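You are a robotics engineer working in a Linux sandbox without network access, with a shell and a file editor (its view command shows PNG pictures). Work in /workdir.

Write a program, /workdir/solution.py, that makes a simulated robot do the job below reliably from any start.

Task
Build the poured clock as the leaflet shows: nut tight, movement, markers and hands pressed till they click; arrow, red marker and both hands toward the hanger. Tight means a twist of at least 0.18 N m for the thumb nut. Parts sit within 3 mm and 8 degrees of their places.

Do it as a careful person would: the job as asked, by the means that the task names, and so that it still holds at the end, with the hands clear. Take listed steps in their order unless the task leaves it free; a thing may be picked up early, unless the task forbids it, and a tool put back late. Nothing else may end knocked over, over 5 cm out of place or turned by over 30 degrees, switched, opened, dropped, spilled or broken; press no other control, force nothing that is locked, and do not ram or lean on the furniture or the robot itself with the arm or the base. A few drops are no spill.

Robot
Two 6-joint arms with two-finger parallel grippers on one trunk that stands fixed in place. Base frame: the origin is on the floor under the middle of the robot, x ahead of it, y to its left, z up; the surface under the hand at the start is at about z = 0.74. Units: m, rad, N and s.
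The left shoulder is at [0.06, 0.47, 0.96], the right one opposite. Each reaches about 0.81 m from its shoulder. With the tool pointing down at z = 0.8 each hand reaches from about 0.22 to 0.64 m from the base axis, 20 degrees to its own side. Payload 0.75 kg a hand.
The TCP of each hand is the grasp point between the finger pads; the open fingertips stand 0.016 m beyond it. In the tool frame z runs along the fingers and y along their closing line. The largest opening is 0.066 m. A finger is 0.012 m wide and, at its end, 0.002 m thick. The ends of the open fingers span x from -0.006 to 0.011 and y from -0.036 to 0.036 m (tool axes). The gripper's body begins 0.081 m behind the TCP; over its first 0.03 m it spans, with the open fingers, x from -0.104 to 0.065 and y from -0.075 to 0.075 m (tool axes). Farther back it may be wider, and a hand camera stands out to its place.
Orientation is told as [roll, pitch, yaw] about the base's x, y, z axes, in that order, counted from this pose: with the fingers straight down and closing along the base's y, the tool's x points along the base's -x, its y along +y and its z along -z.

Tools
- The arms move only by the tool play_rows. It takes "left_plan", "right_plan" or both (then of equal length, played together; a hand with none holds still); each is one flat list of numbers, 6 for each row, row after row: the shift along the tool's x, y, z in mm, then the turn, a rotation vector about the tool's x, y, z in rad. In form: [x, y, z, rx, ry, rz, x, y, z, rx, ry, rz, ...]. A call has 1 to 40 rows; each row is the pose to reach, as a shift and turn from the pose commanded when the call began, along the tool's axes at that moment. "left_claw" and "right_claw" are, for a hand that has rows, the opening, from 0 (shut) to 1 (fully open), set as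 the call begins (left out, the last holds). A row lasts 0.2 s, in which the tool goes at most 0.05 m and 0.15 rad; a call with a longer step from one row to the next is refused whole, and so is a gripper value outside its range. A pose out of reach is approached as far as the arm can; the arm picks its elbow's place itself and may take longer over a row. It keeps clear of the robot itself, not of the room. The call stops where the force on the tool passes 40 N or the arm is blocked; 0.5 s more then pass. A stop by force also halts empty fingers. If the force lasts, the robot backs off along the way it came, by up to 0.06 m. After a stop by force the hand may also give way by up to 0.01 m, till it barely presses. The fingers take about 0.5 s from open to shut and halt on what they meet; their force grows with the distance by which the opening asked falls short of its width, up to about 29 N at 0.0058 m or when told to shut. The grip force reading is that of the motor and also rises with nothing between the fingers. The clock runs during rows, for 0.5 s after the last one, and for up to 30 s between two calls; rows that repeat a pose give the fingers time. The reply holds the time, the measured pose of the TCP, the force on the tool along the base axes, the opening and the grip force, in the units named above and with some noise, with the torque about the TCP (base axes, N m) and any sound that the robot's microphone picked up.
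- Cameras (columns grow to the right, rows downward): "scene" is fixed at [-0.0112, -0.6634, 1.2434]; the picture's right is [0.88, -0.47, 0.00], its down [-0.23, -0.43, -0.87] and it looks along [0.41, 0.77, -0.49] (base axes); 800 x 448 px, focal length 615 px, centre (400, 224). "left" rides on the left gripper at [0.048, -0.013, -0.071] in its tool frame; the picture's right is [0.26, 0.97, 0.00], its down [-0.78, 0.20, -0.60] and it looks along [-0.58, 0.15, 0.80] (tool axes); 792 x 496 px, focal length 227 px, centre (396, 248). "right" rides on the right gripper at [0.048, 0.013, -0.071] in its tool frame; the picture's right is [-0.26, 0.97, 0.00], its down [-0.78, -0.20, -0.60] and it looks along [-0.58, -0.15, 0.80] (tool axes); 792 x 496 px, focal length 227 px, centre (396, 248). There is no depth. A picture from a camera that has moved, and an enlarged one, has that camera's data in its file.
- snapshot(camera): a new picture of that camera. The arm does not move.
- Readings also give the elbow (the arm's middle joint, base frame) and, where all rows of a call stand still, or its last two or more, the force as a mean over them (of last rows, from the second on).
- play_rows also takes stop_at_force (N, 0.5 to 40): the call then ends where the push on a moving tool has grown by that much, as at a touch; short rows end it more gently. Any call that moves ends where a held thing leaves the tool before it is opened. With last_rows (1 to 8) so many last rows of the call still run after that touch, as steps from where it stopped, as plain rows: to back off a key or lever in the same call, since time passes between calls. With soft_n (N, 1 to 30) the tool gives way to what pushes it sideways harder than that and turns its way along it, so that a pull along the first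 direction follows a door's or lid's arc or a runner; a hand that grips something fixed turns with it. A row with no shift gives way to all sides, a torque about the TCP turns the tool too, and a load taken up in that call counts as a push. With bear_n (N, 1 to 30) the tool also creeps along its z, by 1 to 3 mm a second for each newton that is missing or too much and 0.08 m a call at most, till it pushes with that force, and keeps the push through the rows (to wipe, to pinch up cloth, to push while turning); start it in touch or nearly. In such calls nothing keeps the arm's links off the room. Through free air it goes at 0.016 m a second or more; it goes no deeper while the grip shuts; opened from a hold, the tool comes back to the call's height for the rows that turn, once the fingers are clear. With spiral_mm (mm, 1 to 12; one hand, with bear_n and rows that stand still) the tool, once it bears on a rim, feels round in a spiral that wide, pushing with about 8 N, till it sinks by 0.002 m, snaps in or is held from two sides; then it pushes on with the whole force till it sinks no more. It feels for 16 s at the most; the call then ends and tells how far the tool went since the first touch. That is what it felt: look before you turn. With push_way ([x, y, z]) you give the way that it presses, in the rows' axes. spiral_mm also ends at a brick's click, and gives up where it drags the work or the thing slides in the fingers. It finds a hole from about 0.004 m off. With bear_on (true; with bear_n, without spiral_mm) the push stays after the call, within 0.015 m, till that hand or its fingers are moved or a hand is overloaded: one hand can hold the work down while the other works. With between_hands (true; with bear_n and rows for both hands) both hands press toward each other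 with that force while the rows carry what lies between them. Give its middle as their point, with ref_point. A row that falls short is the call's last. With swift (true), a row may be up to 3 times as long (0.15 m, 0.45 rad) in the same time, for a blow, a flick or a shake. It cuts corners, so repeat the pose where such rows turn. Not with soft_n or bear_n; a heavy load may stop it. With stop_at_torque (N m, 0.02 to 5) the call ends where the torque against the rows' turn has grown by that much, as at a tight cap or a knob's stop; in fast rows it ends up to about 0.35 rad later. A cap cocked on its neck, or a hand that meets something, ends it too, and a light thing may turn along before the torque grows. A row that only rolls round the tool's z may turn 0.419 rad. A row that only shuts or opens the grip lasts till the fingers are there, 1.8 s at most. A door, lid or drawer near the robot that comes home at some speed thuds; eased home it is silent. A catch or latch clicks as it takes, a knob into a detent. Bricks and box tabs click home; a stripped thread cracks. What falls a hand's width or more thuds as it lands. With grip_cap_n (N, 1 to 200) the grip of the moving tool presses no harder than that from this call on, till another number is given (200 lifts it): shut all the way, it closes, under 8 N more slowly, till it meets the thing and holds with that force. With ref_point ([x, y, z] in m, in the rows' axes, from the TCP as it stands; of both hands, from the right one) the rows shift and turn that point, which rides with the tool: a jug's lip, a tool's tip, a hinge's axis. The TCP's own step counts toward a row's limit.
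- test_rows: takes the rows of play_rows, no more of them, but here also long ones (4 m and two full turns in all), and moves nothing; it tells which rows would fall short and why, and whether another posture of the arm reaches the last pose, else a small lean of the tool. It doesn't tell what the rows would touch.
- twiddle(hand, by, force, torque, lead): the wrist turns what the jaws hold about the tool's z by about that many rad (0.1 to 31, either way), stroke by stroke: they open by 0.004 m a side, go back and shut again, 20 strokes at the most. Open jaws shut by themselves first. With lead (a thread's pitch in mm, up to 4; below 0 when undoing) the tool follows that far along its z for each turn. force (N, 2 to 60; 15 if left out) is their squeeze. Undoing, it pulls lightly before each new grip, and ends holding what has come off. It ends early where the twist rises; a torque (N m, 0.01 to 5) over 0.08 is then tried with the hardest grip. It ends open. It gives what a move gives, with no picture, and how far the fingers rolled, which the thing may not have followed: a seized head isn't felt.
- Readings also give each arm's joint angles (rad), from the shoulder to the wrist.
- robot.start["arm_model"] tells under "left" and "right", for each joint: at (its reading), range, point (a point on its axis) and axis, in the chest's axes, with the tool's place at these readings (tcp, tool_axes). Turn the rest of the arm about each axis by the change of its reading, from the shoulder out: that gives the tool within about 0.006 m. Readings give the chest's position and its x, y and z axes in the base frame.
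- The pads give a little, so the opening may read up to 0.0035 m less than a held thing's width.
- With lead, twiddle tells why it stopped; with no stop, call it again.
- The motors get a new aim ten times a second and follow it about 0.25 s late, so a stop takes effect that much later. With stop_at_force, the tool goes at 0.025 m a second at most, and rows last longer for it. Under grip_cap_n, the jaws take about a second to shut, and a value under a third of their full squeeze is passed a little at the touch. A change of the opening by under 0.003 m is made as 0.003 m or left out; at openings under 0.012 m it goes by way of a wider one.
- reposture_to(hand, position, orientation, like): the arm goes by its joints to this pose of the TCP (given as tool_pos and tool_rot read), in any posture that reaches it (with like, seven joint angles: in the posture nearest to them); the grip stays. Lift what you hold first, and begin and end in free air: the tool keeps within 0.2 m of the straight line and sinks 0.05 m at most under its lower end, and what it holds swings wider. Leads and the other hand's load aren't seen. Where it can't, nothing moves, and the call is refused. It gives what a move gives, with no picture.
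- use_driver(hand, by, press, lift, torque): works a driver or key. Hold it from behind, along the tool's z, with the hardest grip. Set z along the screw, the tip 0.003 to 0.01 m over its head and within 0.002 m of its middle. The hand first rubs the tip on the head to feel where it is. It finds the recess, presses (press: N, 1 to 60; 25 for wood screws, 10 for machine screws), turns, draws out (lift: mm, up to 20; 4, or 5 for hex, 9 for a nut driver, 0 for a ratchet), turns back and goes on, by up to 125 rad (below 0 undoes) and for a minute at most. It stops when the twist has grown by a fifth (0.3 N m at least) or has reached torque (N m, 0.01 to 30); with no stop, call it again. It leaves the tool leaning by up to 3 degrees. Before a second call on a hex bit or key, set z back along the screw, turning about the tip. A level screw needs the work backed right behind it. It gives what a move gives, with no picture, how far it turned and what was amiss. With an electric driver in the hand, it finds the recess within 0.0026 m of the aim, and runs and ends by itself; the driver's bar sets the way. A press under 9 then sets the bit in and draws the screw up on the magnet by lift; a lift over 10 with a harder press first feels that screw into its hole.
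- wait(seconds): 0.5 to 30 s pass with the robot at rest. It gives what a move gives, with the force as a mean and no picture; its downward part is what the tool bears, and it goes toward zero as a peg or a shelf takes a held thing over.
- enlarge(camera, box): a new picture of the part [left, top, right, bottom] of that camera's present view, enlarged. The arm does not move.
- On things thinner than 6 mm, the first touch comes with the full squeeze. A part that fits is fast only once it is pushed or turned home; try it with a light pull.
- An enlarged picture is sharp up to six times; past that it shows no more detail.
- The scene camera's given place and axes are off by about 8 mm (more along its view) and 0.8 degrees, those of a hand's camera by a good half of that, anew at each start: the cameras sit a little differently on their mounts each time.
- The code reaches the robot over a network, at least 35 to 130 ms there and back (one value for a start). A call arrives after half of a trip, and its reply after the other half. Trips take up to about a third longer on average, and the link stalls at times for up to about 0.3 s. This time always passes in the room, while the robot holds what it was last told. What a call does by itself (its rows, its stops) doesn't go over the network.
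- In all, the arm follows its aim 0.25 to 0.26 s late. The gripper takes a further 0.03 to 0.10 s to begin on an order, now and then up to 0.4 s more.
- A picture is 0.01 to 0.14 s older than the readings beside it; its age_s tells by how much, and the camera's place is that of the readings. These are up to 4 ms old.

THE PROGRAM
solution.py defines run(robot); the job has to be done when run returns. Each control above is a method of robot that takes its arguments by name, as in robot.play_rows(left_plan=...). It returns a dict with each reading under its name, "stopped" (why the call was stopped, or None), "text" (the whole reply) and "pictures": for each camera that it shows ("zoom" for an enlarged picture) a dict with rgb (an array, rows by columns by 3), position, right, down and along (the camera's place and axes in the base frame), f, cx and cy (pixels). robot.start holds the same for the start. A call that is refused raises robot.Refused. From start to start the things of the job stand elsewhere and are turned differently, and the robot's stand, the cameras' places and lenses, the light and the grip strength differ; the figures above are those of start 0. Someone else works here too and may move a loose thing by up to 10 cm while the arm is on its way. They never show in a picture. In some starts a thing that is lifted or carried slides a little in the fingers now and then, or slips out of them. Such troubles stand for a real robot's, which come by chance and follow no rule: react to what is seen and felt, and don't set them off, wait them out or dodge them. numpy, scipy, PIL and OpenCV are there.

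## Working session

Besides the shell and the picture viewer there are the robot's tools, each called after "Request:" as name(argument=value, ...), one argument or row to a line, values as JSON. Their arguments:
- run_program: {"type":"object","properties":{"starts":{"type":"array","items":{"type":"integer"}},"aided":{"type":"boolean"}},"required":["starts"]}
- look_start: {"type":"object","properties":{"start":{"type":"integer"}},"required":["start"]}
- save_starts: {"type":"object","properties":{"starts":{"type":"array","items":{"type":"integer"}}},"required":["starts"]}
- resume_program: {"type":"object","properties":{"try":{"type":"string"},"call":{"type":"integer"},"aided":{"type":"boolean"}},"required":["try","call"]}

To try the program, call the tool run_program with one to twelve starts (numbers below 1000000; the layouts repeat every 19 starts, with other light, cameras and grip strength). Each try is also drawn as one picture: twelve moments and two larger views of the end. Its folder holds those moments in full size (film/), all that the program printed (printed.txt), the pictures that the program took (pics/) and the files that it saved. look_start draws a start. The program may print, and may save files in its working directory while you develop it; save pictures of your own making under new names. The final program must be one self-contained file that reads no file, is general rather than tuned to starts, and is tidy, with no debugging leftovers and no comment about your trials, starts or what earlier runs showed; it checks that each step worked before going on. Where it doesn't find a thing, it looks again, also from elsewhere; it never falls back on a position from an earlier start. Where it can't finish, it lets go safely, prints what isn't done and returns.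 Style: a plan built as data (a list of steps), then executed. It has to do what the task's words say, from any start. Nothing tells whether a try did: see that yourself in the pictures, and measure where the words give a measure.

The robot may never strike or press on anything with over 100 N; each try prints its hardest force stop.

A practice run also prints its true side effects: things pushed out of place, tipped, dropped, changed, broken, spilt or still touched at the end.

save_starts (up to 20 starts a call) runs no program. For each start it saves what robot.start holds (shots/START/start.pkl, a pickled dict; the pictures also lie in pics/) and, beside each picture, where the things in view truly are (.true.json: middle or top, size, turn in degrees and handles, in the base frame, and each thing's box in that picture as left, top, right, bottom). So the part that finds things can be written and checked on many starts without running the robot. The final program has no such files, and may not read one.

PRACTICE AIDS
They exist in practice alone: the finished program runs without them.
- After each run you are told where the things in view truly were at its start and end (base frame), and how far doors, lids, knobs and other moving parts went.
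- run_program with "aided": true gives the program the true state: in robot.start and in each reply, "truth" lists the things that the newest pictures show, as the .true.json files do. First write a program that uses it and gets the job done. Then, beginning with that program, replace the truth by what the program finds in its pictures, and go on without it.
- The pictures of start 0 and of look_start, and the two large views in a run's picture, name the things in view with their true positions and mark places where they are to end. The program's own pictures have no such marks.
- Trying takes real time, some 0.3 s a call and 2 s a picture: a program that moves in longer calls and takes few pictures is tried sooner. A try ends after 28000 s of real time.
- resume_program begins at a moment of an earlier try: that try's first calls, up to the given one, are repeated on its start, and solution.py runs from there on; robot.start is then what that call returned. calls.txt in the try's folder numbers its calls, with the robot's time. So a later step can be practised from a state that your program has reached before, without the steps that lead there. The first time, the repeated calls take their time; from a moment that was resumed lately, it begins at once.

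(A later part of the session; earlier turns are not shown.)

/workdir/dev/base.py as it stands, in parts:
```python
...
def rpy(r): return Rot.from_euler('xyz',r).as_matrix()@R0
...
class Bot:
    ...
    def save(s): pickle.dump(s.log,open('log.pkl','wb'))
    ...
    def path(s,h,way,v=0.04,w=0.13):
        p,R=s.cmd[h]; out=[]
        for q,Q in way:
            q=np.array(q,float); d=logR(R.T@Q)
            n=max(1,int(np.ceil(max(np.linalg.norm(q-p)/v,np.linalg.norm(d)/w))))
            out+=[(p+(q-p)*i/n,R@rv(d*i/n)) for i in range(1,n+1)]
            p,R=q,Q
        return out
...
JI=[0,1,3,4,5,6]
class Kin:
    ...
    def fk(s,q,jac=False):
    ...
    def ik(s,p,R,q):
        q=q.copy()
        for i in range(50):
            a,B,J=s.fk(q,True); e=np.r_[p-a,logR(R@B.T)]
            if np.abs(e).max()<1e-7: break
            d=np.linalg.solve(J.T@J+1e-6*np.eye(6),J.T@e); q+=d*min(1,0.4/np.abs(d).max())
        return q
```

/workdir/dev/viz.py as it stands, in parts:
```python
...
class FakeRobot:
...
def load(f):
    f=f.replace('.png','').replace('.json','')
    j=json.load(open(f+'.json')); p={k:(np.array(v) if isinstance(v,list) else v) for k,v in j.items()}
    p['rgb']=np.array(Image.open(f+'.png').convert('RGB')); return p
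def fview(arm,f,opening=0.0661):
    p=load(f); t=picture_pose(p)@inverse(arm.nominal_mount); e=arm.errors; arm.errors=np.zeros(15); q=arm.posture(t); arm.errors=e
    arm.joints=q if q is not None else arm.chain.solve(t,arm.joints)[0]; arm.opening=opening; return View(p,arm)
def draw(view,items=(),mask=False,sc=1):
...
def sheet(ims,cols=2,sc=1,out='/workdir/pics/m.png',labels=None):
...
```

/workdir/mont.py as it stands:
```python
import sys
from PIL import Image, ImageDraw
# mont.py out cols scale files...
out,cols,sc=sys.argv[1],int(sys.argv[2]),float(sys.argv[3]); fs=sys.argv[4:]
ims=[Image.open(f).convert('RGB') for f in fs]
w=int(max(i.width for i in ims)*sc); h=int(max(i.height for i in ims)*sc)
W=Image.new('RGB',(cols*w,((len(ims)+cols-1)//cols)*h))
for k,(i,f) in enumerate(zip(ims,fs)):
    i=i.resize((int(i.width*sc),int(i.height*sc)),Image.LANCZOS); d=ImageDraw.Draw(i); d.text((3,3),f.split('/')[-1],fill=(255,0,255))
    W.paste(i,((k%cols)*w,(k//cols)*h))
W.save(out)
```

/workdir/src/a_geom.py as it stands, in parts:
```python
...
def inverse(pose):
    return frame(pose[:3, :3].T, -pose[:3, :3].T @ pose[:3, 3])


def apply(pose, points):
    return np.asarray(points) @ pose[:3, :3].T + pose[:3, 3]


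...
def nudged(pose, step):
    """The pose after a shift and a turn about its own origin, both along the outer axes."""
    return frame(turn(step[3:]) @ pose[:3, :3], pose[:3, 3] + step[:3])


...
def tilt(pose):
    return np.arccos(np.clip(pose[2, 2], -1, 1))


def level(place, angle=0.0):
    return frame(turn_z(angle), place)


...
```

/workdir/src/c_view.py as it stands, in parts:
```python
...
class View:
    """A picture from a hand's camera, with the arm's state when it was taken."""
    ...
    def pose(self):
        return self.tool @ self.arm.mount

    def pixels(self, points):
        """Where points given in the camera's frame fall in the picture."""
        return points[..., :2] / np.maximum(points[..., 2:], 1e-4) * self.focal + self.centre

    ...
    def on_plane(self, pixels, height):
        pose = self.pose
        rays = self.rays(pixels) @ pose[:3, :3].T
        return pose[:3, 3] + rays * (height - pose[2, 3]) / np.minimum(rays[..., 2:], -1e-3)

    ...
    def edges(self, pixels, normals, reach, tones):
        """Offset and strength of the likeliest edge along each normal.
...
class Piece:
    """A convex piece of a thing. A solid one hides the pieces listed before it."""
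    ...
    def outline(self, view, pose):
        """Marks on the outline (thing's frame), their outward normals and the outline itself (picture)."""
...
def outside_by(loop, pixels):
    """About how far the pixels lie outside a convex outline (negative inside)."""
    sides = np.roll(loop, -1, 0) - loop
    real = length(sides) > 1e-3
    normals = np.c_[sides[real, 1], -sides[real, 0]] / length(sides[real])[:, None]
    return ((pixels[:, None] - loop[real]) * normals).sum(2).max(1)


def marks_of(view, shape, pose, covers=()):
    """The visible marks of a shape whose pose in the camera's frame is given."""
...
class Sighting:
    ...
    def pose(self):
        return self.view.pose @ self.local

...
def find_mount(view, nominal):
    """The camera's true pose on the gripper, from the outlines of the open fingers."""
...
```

```bash
cd /workdir && python3 - <<'E'
import pickle,numpy as np
s=pickle.load(open('shots/0/start.pkl','rb'))
print(s['arm_model']['left']['range'],s['arm_model']['right']['range'])
print(s['arm_model']['left'])
for n in range(19):
    s=pickle.load(open(f'shots/{n}/start.pkl','rb')); print(n,s['chest position'],s['arm_model']['left']['point'][1],s['arm_model']['right']['point'][1],s['left_tool_pos'],s['right_tool_pos'],round(s['pictures']['left']['f'],1))
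E
cat > /tmp/k.py <<'E'
import sys; sys.path.insert(0,'/workdir/dev')
exec(open('/workdir/dev/base.py').read())
st=pickle.load(open('/workdir/shots/0/start.pkl','rb'))
for run in ('007','008'):
  log=pickle.load(open(f'/workdir/runs/{run}_start0/log.pkl','rb'))
  h='right'; K=Kin(st['arm_model'][h]); X=[];Y=[]
  for name,k,r,cmd in log:
    if name!='play_rows' or h+'_plan' not in k or r['stopped'] or 'bear_n' in k: continue
    q=K.ik(np.array(r[h+'_tool_pos']),rpy(r[h+'_tool_rot']),np.array(r[h+'_joint angles'])[JI]); c=K.ik(*cmd[h],q)
    J=K.fk(q,True)[2]; X.append(c-q); Y.append(J.T@np.r_[r[h+'_force'],r[h+'_ft_torque']])
  X=np.array(X);Y=np.array(Y); print(run,len(X))
  if len(X)>5:
    for j in range(6):
        a=np.polyfit(X[:,j],Y[:,j],1); print(j,a,np.corrcoef(X[:,j],Y[:,j])[0,1],X[:,j].std())
E
python3 /tmp/k.py
```

```text
[[-3.05433, 3.05433], [-1.81514, 1.22173], [0.0, 0.0], [0.03491, 3.10669], [-3.05433, 3.05433], [-1.8326, 2.19911], [-3.05433, 3.05433]] [[-3.05433, 3.05433], [-1.81514, 1.22173], [0.0, 0.0], [0.03491, 3.10669], [-3.05433, 3.05433], [-1.8326, 2.19911], [-3.05433, 3.05433]]
{'at': [0.91996, 0.36687, 0.0, 1.3446, -0.00017, 1.45264, 0.91717], 'range': [[-3.05433, 3.05433], [-1.81514, 1.22173], [0.0, 0.0], [0.03491, 3.10669], [-3.05433, 3.05433], [-1.8326, 2.19911], [-3.05433, 3.05433]], 'point': [[0.06, 0.47, -0.048], [0.06, 0.47, 0.0], [0.06, 0.47, 0.0], [0.1589, 0.3402, 0.2587], [0.2788, 0.1826, 0.2306], [0.3388, 0.1038, 0.2166], [0.3374, 0.1057, 0.1119]], 'axis': [[0.0, 0.0, -1.0], [0.7956, 0.6058, 0.0], [0.0, 0.0, 0.0], [0.7956, 0.6058, 0.0], [-0.5998, 0.7878, 0.1402], [0.7956, 0.6058, 0.0002], [0.0135, -0.018, 0.9997]], 'slides': [False, False, False, False, False, False, False], 'tcp': [0.3362, 0.1074, 0.0169], 'tool_axes': [[-0.9999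, 0.002, 0.0128], [0.0022, 0.9998, 0.018], [-0.0127, 0.018, -0.9998]]}
0 [-0.0, 0.0002, 0.96] [0.06, 0.47, 0.0] [0.06, -0.47, 0.0] [0.3362, 0.1074, 0.977] [0.3056, -0.1788, 1.0775] 226.8
1 [-0.0001, -0.0001, 0.96] [0.06, 0.47, 0.0] [0.06, -0.47, 0.0] [0.3496, 0.0415, 0.9738] [0.3928, -0.3202, 0.9901] 226.8
2 [0.0, 0.0001, 0.9599] [0.06, 0.47, 0.0] [0.06, -0.47, 0.0] [0.3919, 0.1429, 0.9757] [0.324, -0.1405, 1.0463] 226.8
3 [0.0001, -0.0001, 0.9599] [0.06, 0.47, 0.0] [0.06, -0.47, 0.0] [0.3433, 0.082, 1.0328] [0.3945, -0.2504, 0.9919] 226.8
4 [-0.0, -0.0001, 0.9601] [0.06, 0.47, 0.0] [0.06, -0.47, 0.0] [0.3267, 0.1343, 1.0168] [0.2653, -0.1151, 1.0732] 226.8
5 [-0.0, -0.0, 0.9602] [0.06, 0.47, 0.0] [0.06, -0.47, 0.0] [0.3353, 0.113, 1.0421] [0.3142, -0.1619, 1.0655] 226.8
6 [-0.0001, 0.0002, 0.9599] [0.06, 0.47, 0.0] [0.06, -0.47, 0.0] [0.3514, 0.0323, 1.0058] [0.3262, -0.3582, 1.0708] 226.8
7 [-0.0001, 0.0001, 0.96] [0.06, 0.47, 0.0] [0.06, -0.47, 0.0] [0.3454, 0.0697, 1.004] [0.3797, -0.1707, 0.9811] 226.8
8 [-0.0001, 0.0, 0.9599] [0.06, 0.47, 0.0] [0.06, -0.47, 0.0] [0.3191, 0.1538, 1.036] [0.3392, -0.0959, 1.0315] 226.8
9 [0.0, 0.0001, 0.9601] [0.06, 0.47, 0.0] [0.06, -0.47, 0.0] [0.3284, 0.1308, 1.0436] [0.3561, -0.2186, 1.0624] 226.8
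10 [0.0002, 0.0001, 0.9599] [0.06, 0.47, 0.0] [0.06, -0.47, 0.0] [0.2857, 0.0447, 1.0723] [0.3385, -0.2453, 1.0357] 226.8
11 [-0.0, -0.0, 0.9601] [0.06, 0.47, 0.0] [0.06, -0.47, 0.0] [0.3427, 0.0847, 1.0055] [0.4149, -0.3303, 1.0592] 226.8
12 [0.0, 0.0001, 0.9599] [0.06, 0.47, 0.0] [0.06, -0.47, 0.0] [0.2752, 0.0908, 1.0746] [0.3684, -0.1962, 1.0271] 226.8
13 [-0.0, 0.0001, 0.9599] [0.06, 0.47, 0.0] [0.06, -0.47, 0.0] [0.2888, -0.0058, 1.0326] [0.366, -0.3872, 1.0258] 226.8
14 [0.0001, -0.0002, 0.9599] [0.06, 0.47, 0.0] [0.06, -0.47, 0.0] [0.2742, 0.0951, 1.0605] [0.3156, -0.159, 1.0742] 226.8
15 [0.0001, -0.0001, 0.9601] [0.06, 0.47, 0.0] [0.06, -0.47, 0.0] [0.3421, 0.0882, 1.0349] [0.3115, -0.1664, 1.075] 226.8
16 [0.0, -0.0, 0.9599] [0.06, 0.47, 0.0] [0.06, -0.47, 0.0] [0.3436, 0.0804, 0.9965] [0.4499, -0.3642, 0.9947] 226.8
17 [0.0001, -0.0, 0.9601] [0.06, 0.47, 0.0] [0.06, -0.47, 0.0] [0.3386, 0.1012, 1.0028] [0.395, -0.2532, 1.0215] 226.8
18 [-0.0001, -0.0001, 0.9599] [0.06, 0.47, 0.0] [0.06, -0.47, 0.0] [0.2801, 0.0742, 1.0489] [0.3233, -0.141, 1.0008] 226.8
007 60
0 [-33.5659   0.0176] -0.4304680935256484 0.003859793269719243
1 [-77.9788  -1.1806] -0.7477157872309314 0.02244950168136131
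2 [-140.2983   -1.2212] -0.6084581367999957 0.007521043344843779
3 [-9.7179 -0.018 ] -0.15963223083290204 0.002213862135824291
4 [-46.9415   0.3248] -0.37623685445112287 0.011893284502889965
5 [-7.8919  0.0075] -0.5493336001900976 0.004306062378551495
008 65
0 [-30.4562  -0.0151] -0.5070545393343351 0.0050875965553770575
1 [9.8242 0.5378] 0.3097798440047851 0.012622230597465015
2 [-229.9326   -2.3059] -0.7676978051897801 0.007853085811372234
3 [-31.032   -0.0074] -0.6322686507101812 0.0035868533637775815
4 [162.2621  -0.2336] 0.47792262760221244 0.004843700733872272
5 [-12.8456  -0.0023] -0.7117991151587257 0.004849370663276314
```

```bash
cd /workdir && ls runs/009_start0/film | head -20; python3 - <<'E'
from PIL import Image
import pickle
W=Image.new('RGB',(1600,1344))
for i,n in enumerate((1,4,8,10,12,15)):
    st=pickle.load(open(f'shots/{n}/start.pkl','rb'))
    W.paste(Image.fromarray(st['pictures']['scene']['rgb']),((i%2)*800,(i//2)*448))
W.save('pics/m.png')
E
```

```text
00_0s.png
01_0s.png
02_6s.png
03_6s.png
04_6s.png
05_14s.png
06_14s.png
07_20s.png
08_20s.png
09_20s.png
10_25s.png
11_25s.png
```

View /workdir/pics/m.png

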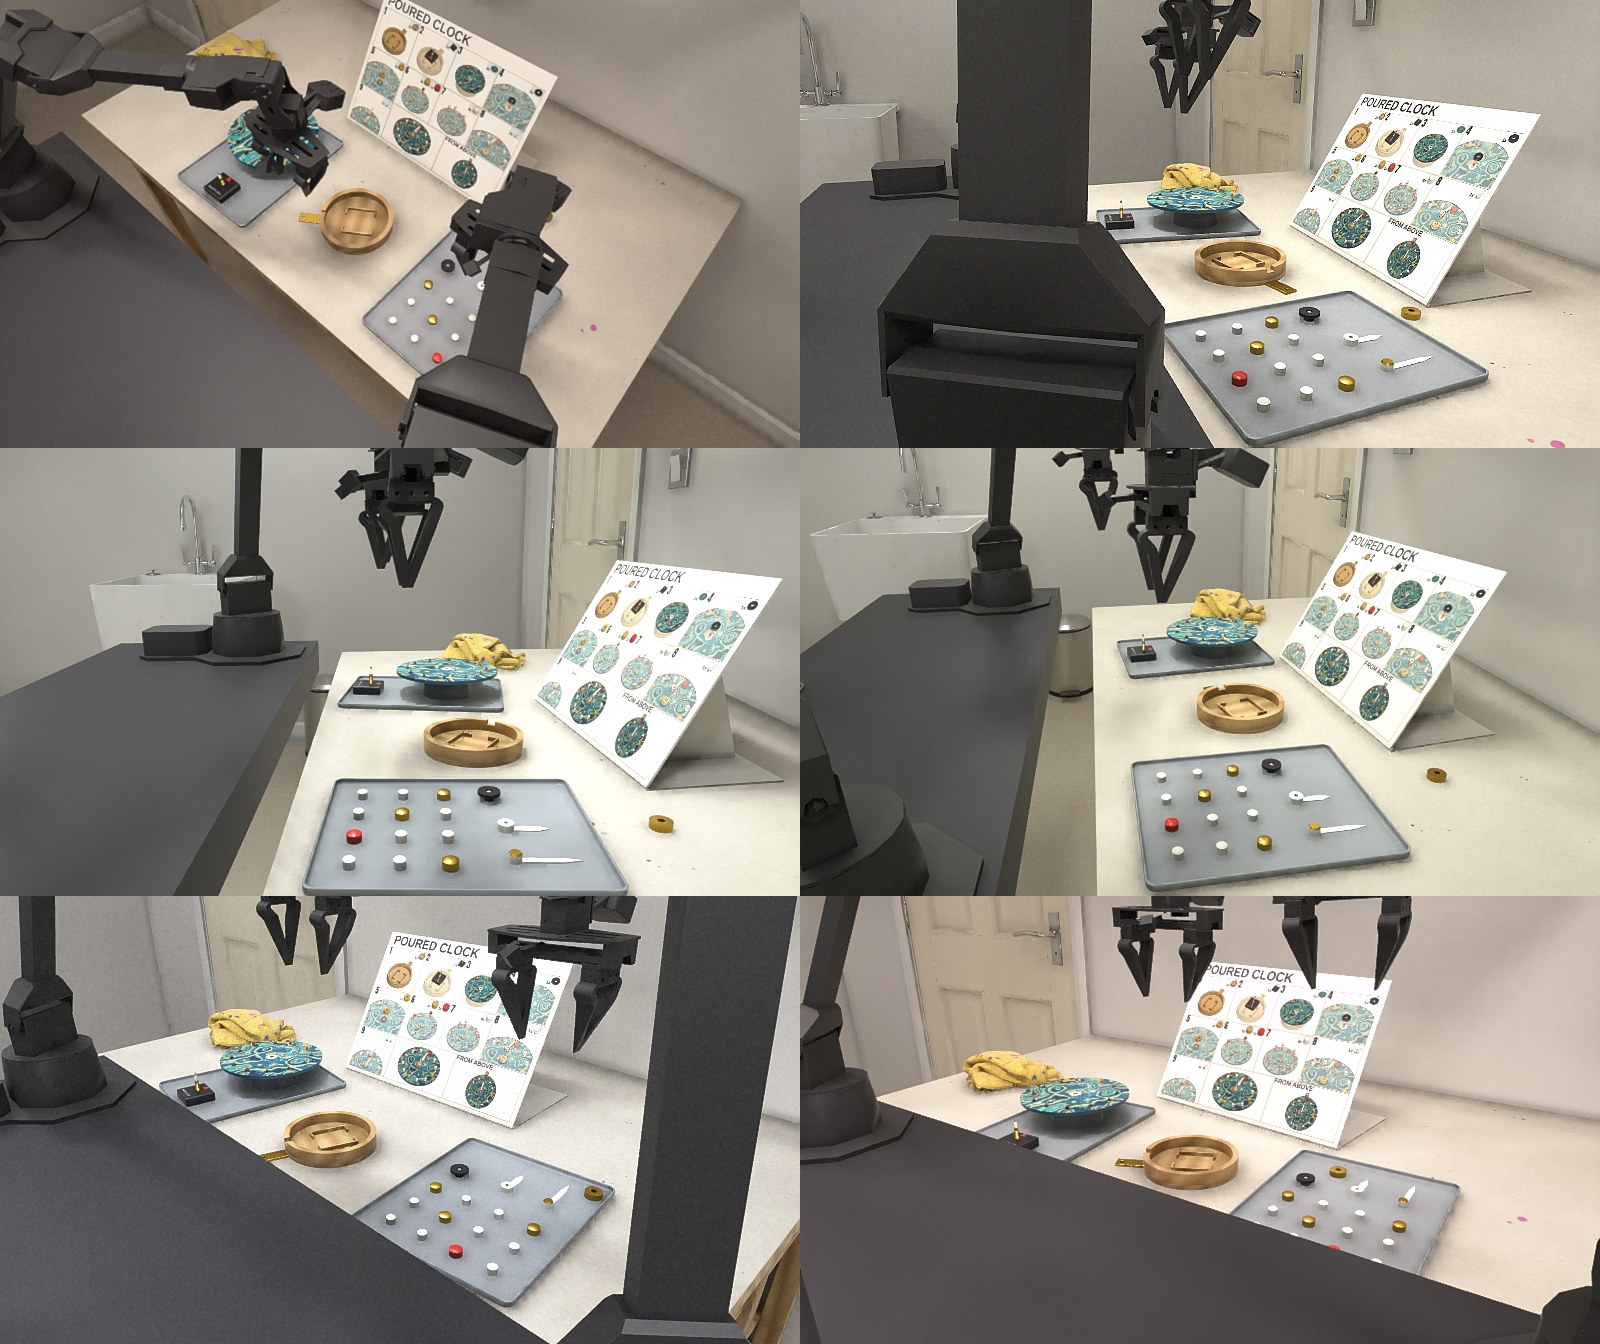

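```bash
cd /workdir
cat > dev/dims.py <<'E'
exec(open('/workdir/dev/viz.py').read())
from scipy.optimize import least_squares
def ring(r,z,n=36,at=(0,0),ph=0):
    a=np.arange(n)*2*np.pi/n+ph; return np.c_[at[0]+r*np.cos(a),at[1]+r*np.sin(a),np.full(n,float(z))]
def drum(r,z0,z1,**k): return np.vstack([ring(r,z0,**k),ring(r,z1,**k)])
def start_pose(view,pix,height,yaw,off=0):
    p=view.on_plane(np.array(pix,float),height); return inverse(view.pose)@level(p-off*UP,yaw)
def pfit(views,poses,make,p0,reaches=(14,9,6,4,3,2,2),tiltsd=5):
    p=np.array(p0,float); poses=list(poses)
    for reach in reaches:
        obs=[]
        for v,T in zip(views,poses):
            shape=make(*p); covers=[]
            for i in range(len(shape)-1,-1,-1):
                P,N,tn=marks_of(v,[shape[i]],T,covers)
                if shape[i].solid: covers.append(shape[i].outline(v,T)[2])
                if len(P)==0: continue
                u=v.pixels(apply(T,P)); o,s=v.edges(u,N,reach,tn); obs.append((views.index(v),i,(u+o[:,None]*N)[s>0.04]))
        def res(x):
            shape=make(*x[:len(p)]); Ts=[nudged(T,x[len(p)+6*k:len(p)+6*k+6]*np.repeat([MM,DEG],3)) for k,T in enumerate(poses)]
            return np.concatenate([outside_by(shape[i].outline(views[k],Ts[k])[2],u) for k,i,u in obs if len(u)]+[(x[len(p):].reshape(-1,6)/[50,50,50,tiltsd,tiltsd,tiltsd]).ravel(),(x[:len(p)]-p0)*0.1])
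        s=least_squares(res,np.r_[p,np.zeros(6*len(poses))],loss='cauchy',f_scale=reach/4,diff_step=None,x_scale=1.0)
        poses=[nudged(T,s.x[len(p)+6*k:len(p)+6*k+6]*np.repeat([MM,DEG],3)) for k,T in enumerate(poses)]; p=s.x[:len(p)]
    print('params',p,'med',np.median(np.abs(s.fun)),'tilts',[round(tilt(v.pose@T)/DEG,1) for v,T in zip(views,poses)],'z',[round((v.pose@T)[2,3],4) for v,T in zip(views,poses)])
    return p,poses
E
cat > /tmp/d1.py <<'E'
exec(open('/workdir/dev/dims.py').read())
R=FakeRobot(0); A=Arm(R,'right',None); A.mount=find_mount(View(R.start['pictures']['right'],A),A.nominal_mount)[0]
V=lambda f:fview(A,'runs/'+f)
v4,v7,v11,v15,v3=V('009_start0/pics/004_zoom'),V('009_start0/pics/007_zoom'),V('009_start0/pics/011_zoom'),V('009_start0/pics/015_zoom'),V('003_start0/pics/015_zoom')
out={id(v):[] for v in (v4,v7,v11,v15,v3)}
def go(name,vs,pix,h,yaws,make,p0,**k):
    Ts=[start_pose(v,u,.744+h*MM-0.008,y,h*MM) for v,u,y in zip(vs,pix,yaws)]
    print(name,end=' '); p,Ts=pfit(vs,Ts,make,p0,reaches=(24,18,14,9,6,4,3,2,2),**k)
    for v,T in zip(vs,Ts): out[id(v)].append((make(*p),T))
def marker(r,tone): return lambda h,t:[Piece(np.vstack([drum(r,0,h)]+[ring(r*np.cos(a),h+(t-h)*np.sin(a)) for a in (.3,.6,.9,1.2,1.5)]),tone,marks=60),Piece(ring(r,h),LIGHT,False,keep=lambda p,e:p[:,:2]@e[:2]>r*r)]
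go('white',[v4],[(116,220)],9,[0],marker(6.5,ANY),[9,11])
go('brass',[v4],[(444,140)],9,[0],marker(8.5,WARM),[9,11])
go('nut',[v4,v11],[(398,460),(288,352)],9,[-31*DEG]*2,lambda h,r:[Piece(drum(13,0,h,n=12),WARM,marks=72),Piece(ring(r,h),DARK,False)],[9,4.2])
go('washer',[v4,v3],[(457,357),(585,87)],12,[0]*2,lambda h,r:[Piece(drum(14,12-h,12),DARK,marks=72),Piece(ring(r,12),ANY,False)],[4,4.2])
def hour(L0):
  return lambda h,r,L,S,w0,w1,t:[Piece([[x,s*y,z] for x,y in ((0,w0),(S,w1),(L,0)) for s in (1,-1) for z in (t-.01,t)],LIGHT,marks=70),Piece(drum(9,0,h),ANY,marks=50),Piece(ring(9,h),LIGHT,False),Piece(ring(r,h),DARK,False)]
go('hour',[v7,v15,v3],[(481,126),(481,366),(271,200)],9,[0]*3,hour(0),[9,2.8,45,35,3.5,5,1.5])
def minute(h,r,c,H,L,S,w0,w1,t): return [Piece([[x,s*y,z] for x,y in ((0,w0),(S,w1),(L,0)) for s in (1,-1) for z in (t-.01,t)],LIGHT,marks=90),Piece(drum(7,0,h),ANY,marks=50),Piece(np.vstack([ring(7,h),ring(c,H)]),WARM)]
go('minute',[v7,v15,v3],[(50,215),(467,138),(50,245)],10,[0]*3,minute,[9,7,5.5,10.5,65,52,3,3,1.5])
sheet([draw(v,out[id(v)]) for v in (v4,v7,v11,v15,v3)])
E
python3 /tmp/d1.py; python3 - <<'E'
import json,glob
seen=set()
for f in glob.glob('/workdir/shots/*/pics/*.true.json'):
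    for t in json.load(open(f))['things']:
        if t['name'] not in seen: seen.add(t['name']); print(t)
E
```

```text
white params [ 8.8706 10.0486] med 0.09493467737357841 tilts [np.float64(2.4)] z [np.float64(0.743)]
brass params [ 9.0968 10.3239] med 0.135104224601865 tilts [np.float64(1.8)] z [np.float64(0.7418)]
nut params [9.1163 4.3192] med 0.10293809690463118 tilts [np.float64(2.3), np.float64(2.7)] z [np.float64(0.737), np.float64(0.7407)]
washer params [ 2.1306 -2.0828] med 0.15108093962884783 tilts [np.float64(1.7), np.float64(6.1)] z [np.float64(0.7417), np.float64(0.7498)]
hour params [ 8.435   2.8056 47.7063 34.2896  3.5318  5.4828  1.4589] med 0.08683659975293023 tilts [np.float64(2.0), np.float64(3.0), np.float64(3.3)] z [np.float64(0.7447), np.float64(0.7548), np.float64(0.746)]
minute params [ 8.7154  7.      7.0042  8.5289 68.7078 49.4479  4.0212  4.0154  1.5543] med 0.13119483232359386 tilts [np.float64(2.4), np.float64(2.8), np.float64(3.7)] z [np.float64(0.7424), np.float64(0.7507), np.float64(0.7394)]
{'name': 'clock case', 'centre': [0.371, 0.112, 0.753], 'size': [0.15, 0.197, 0.026], 'yaw': 135.0, 'tilt': 0, 'foot_top_z': [0.74, 0.766], 'box': [353, 228, 449, 292]}
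{'name': 'poured dial', 'centre': [0.472, 0.413, 0.792], 'size': [0.2, 0.2, 0.017], 'yaw': -94.0, 'tilt': 0, 'foot_top_z': [0.784, 0.801], 'box': [338, 165, 438, 195]}
{'name': 'rubber washer', 'centre': [0.44, -0.096, 0.754], 'size': [0.028, 0.028, 0.004], 'yaw': 92.0, 'tilt': 0, 'foot_top_z': [0.752, 0.756], 'box': [492, 300, 514, 312]}
{'name': 'clock movement', 'centre': [0.314, 0.423, 0.771], 'size': [0.056, 0.056, 0.054], 'yaw': -94.0, 'tilt': 0, 'foot_top_z': [0.744, 0.797], 'box': [294, 183, 328, 215]}
{'name': 'thumb nut', 'centre': [0.615, -0.159, 0.744], 'size': [0.026, 0.026, 0.009], 'yaw': -64.0, 'tilt': 0, 'foot_top_z': [0.74, 0.749], 'box': [634, 302, 656, 317]}
{'name': 'twelve marker', 'centre': [0.288, -0.202, 0.75], 'size': [0.017, 0.017, 0.011], 'yaw': 92.0, 'tilt': 0, 'foot_top_z': [0.744, 0.755], 'box': [421, 370, 437, 387]}
{'name': 'hour marker', 'centre': [0.339, -0.252, 0.75], 'size': [0.013, 0.013, 0.011], 'yaw': 92.0, 'tilt': 0, 'foot_top_z': [0.744, 0.755], 'box': [489, 386, 502, 401]}
{'name': 'quarter marker', 'centre': [0.336, -0.148, 0.75], 'size': [0.017, 0.017, 0.011], 'yaw': 92.0, 'tilt': 0, 'foot_top_z': [0.744, 0.755], 'box': [441, 338, 455, 352]}
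```

View /workdir/pics/m.png

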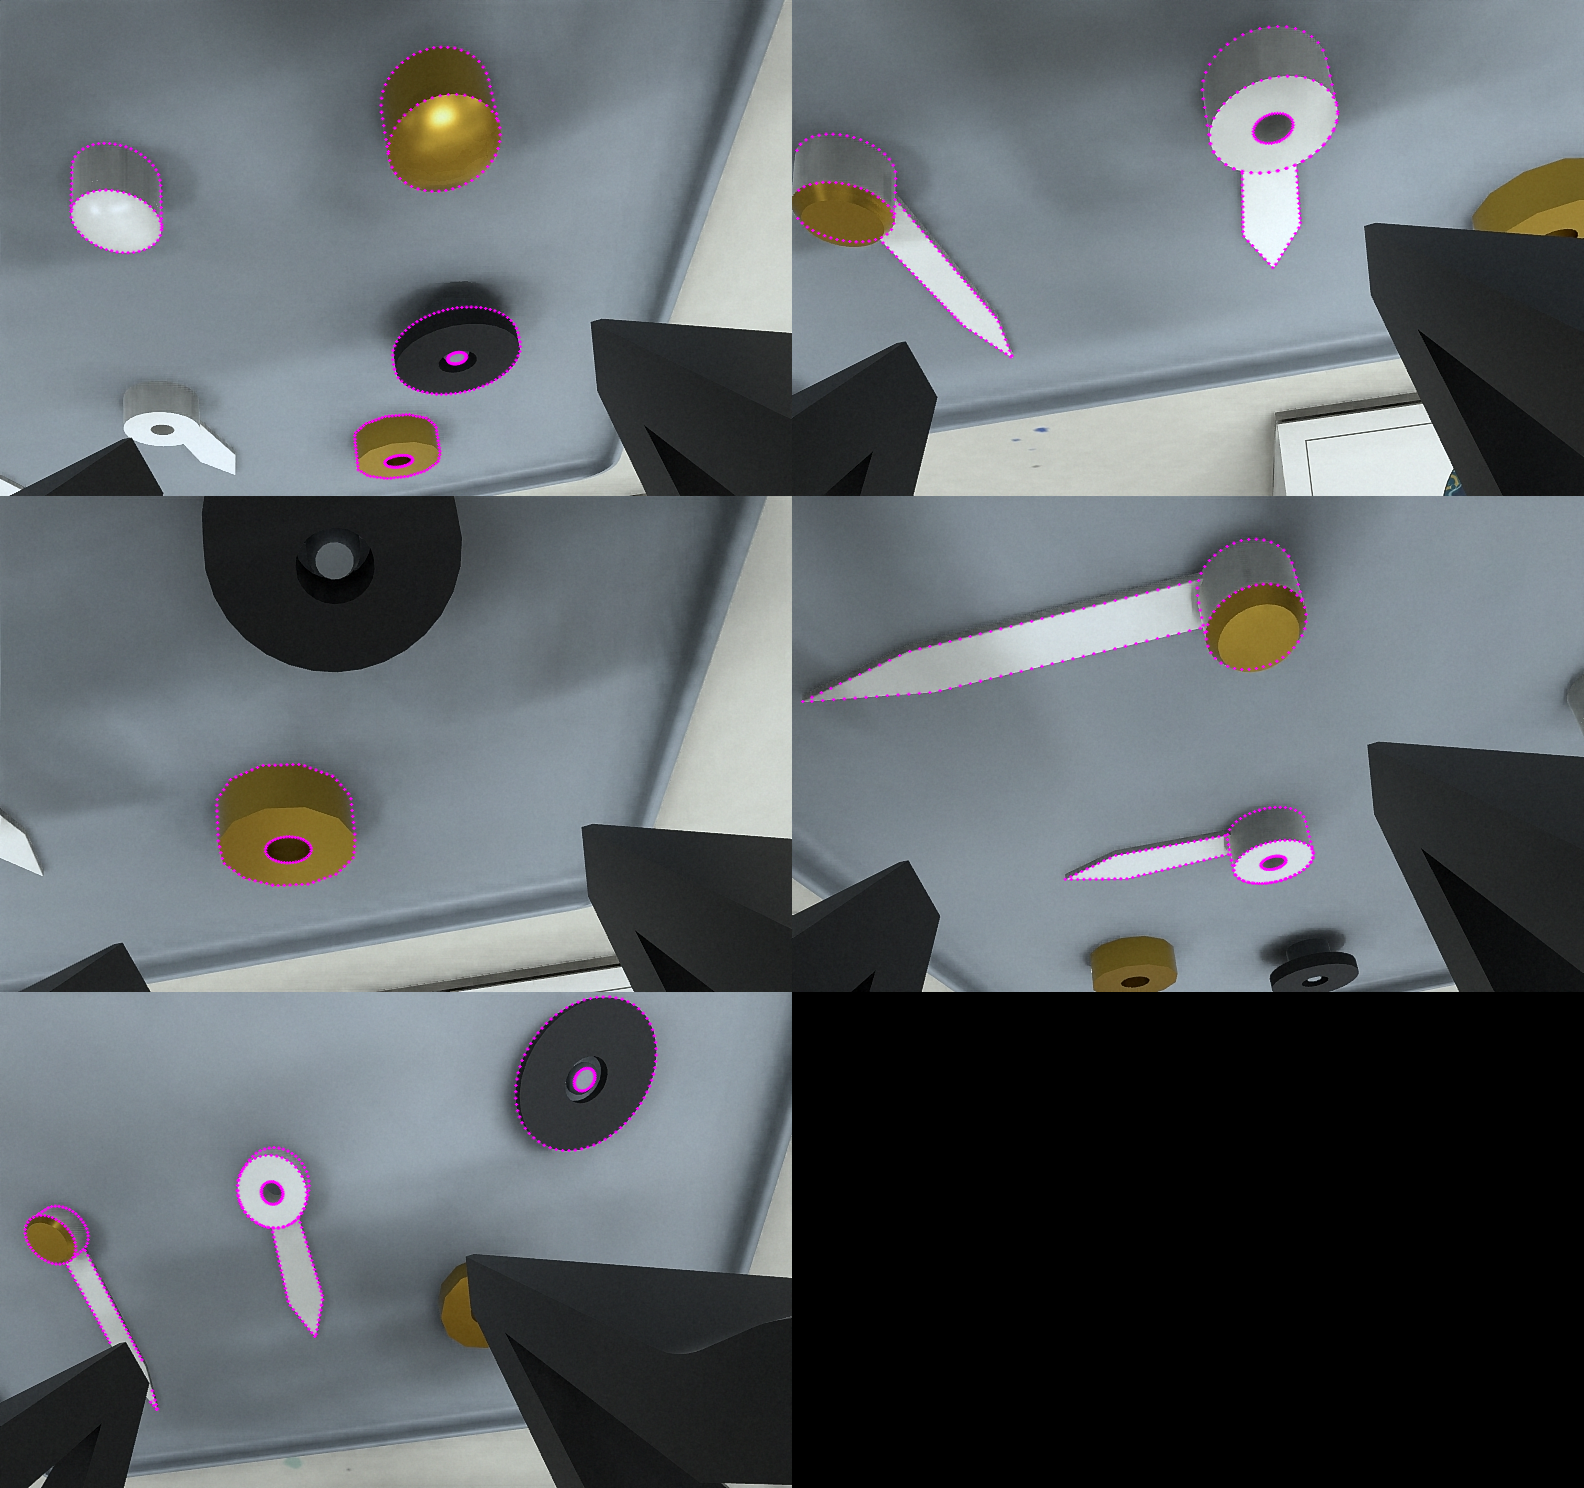

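```bash
cd /workdir && grep -h -o '"name": "[a-z]* hand"[^}]*' -r runs/*/pics/*.json | sort | uniq | head -4; grep -rh "hand'" runs/*/printed.txt | head -3; python3 mont.py pics/m2.png 2 1.0 runs/003_start0/pics/0{08,12}_left.png runs/004_start0/pics/0{81,83,87}_left.png runs/009_start0/pics/0{19,24}_left.png runs/005_start0/pics/019_right.png
```

```text
(no output)
```

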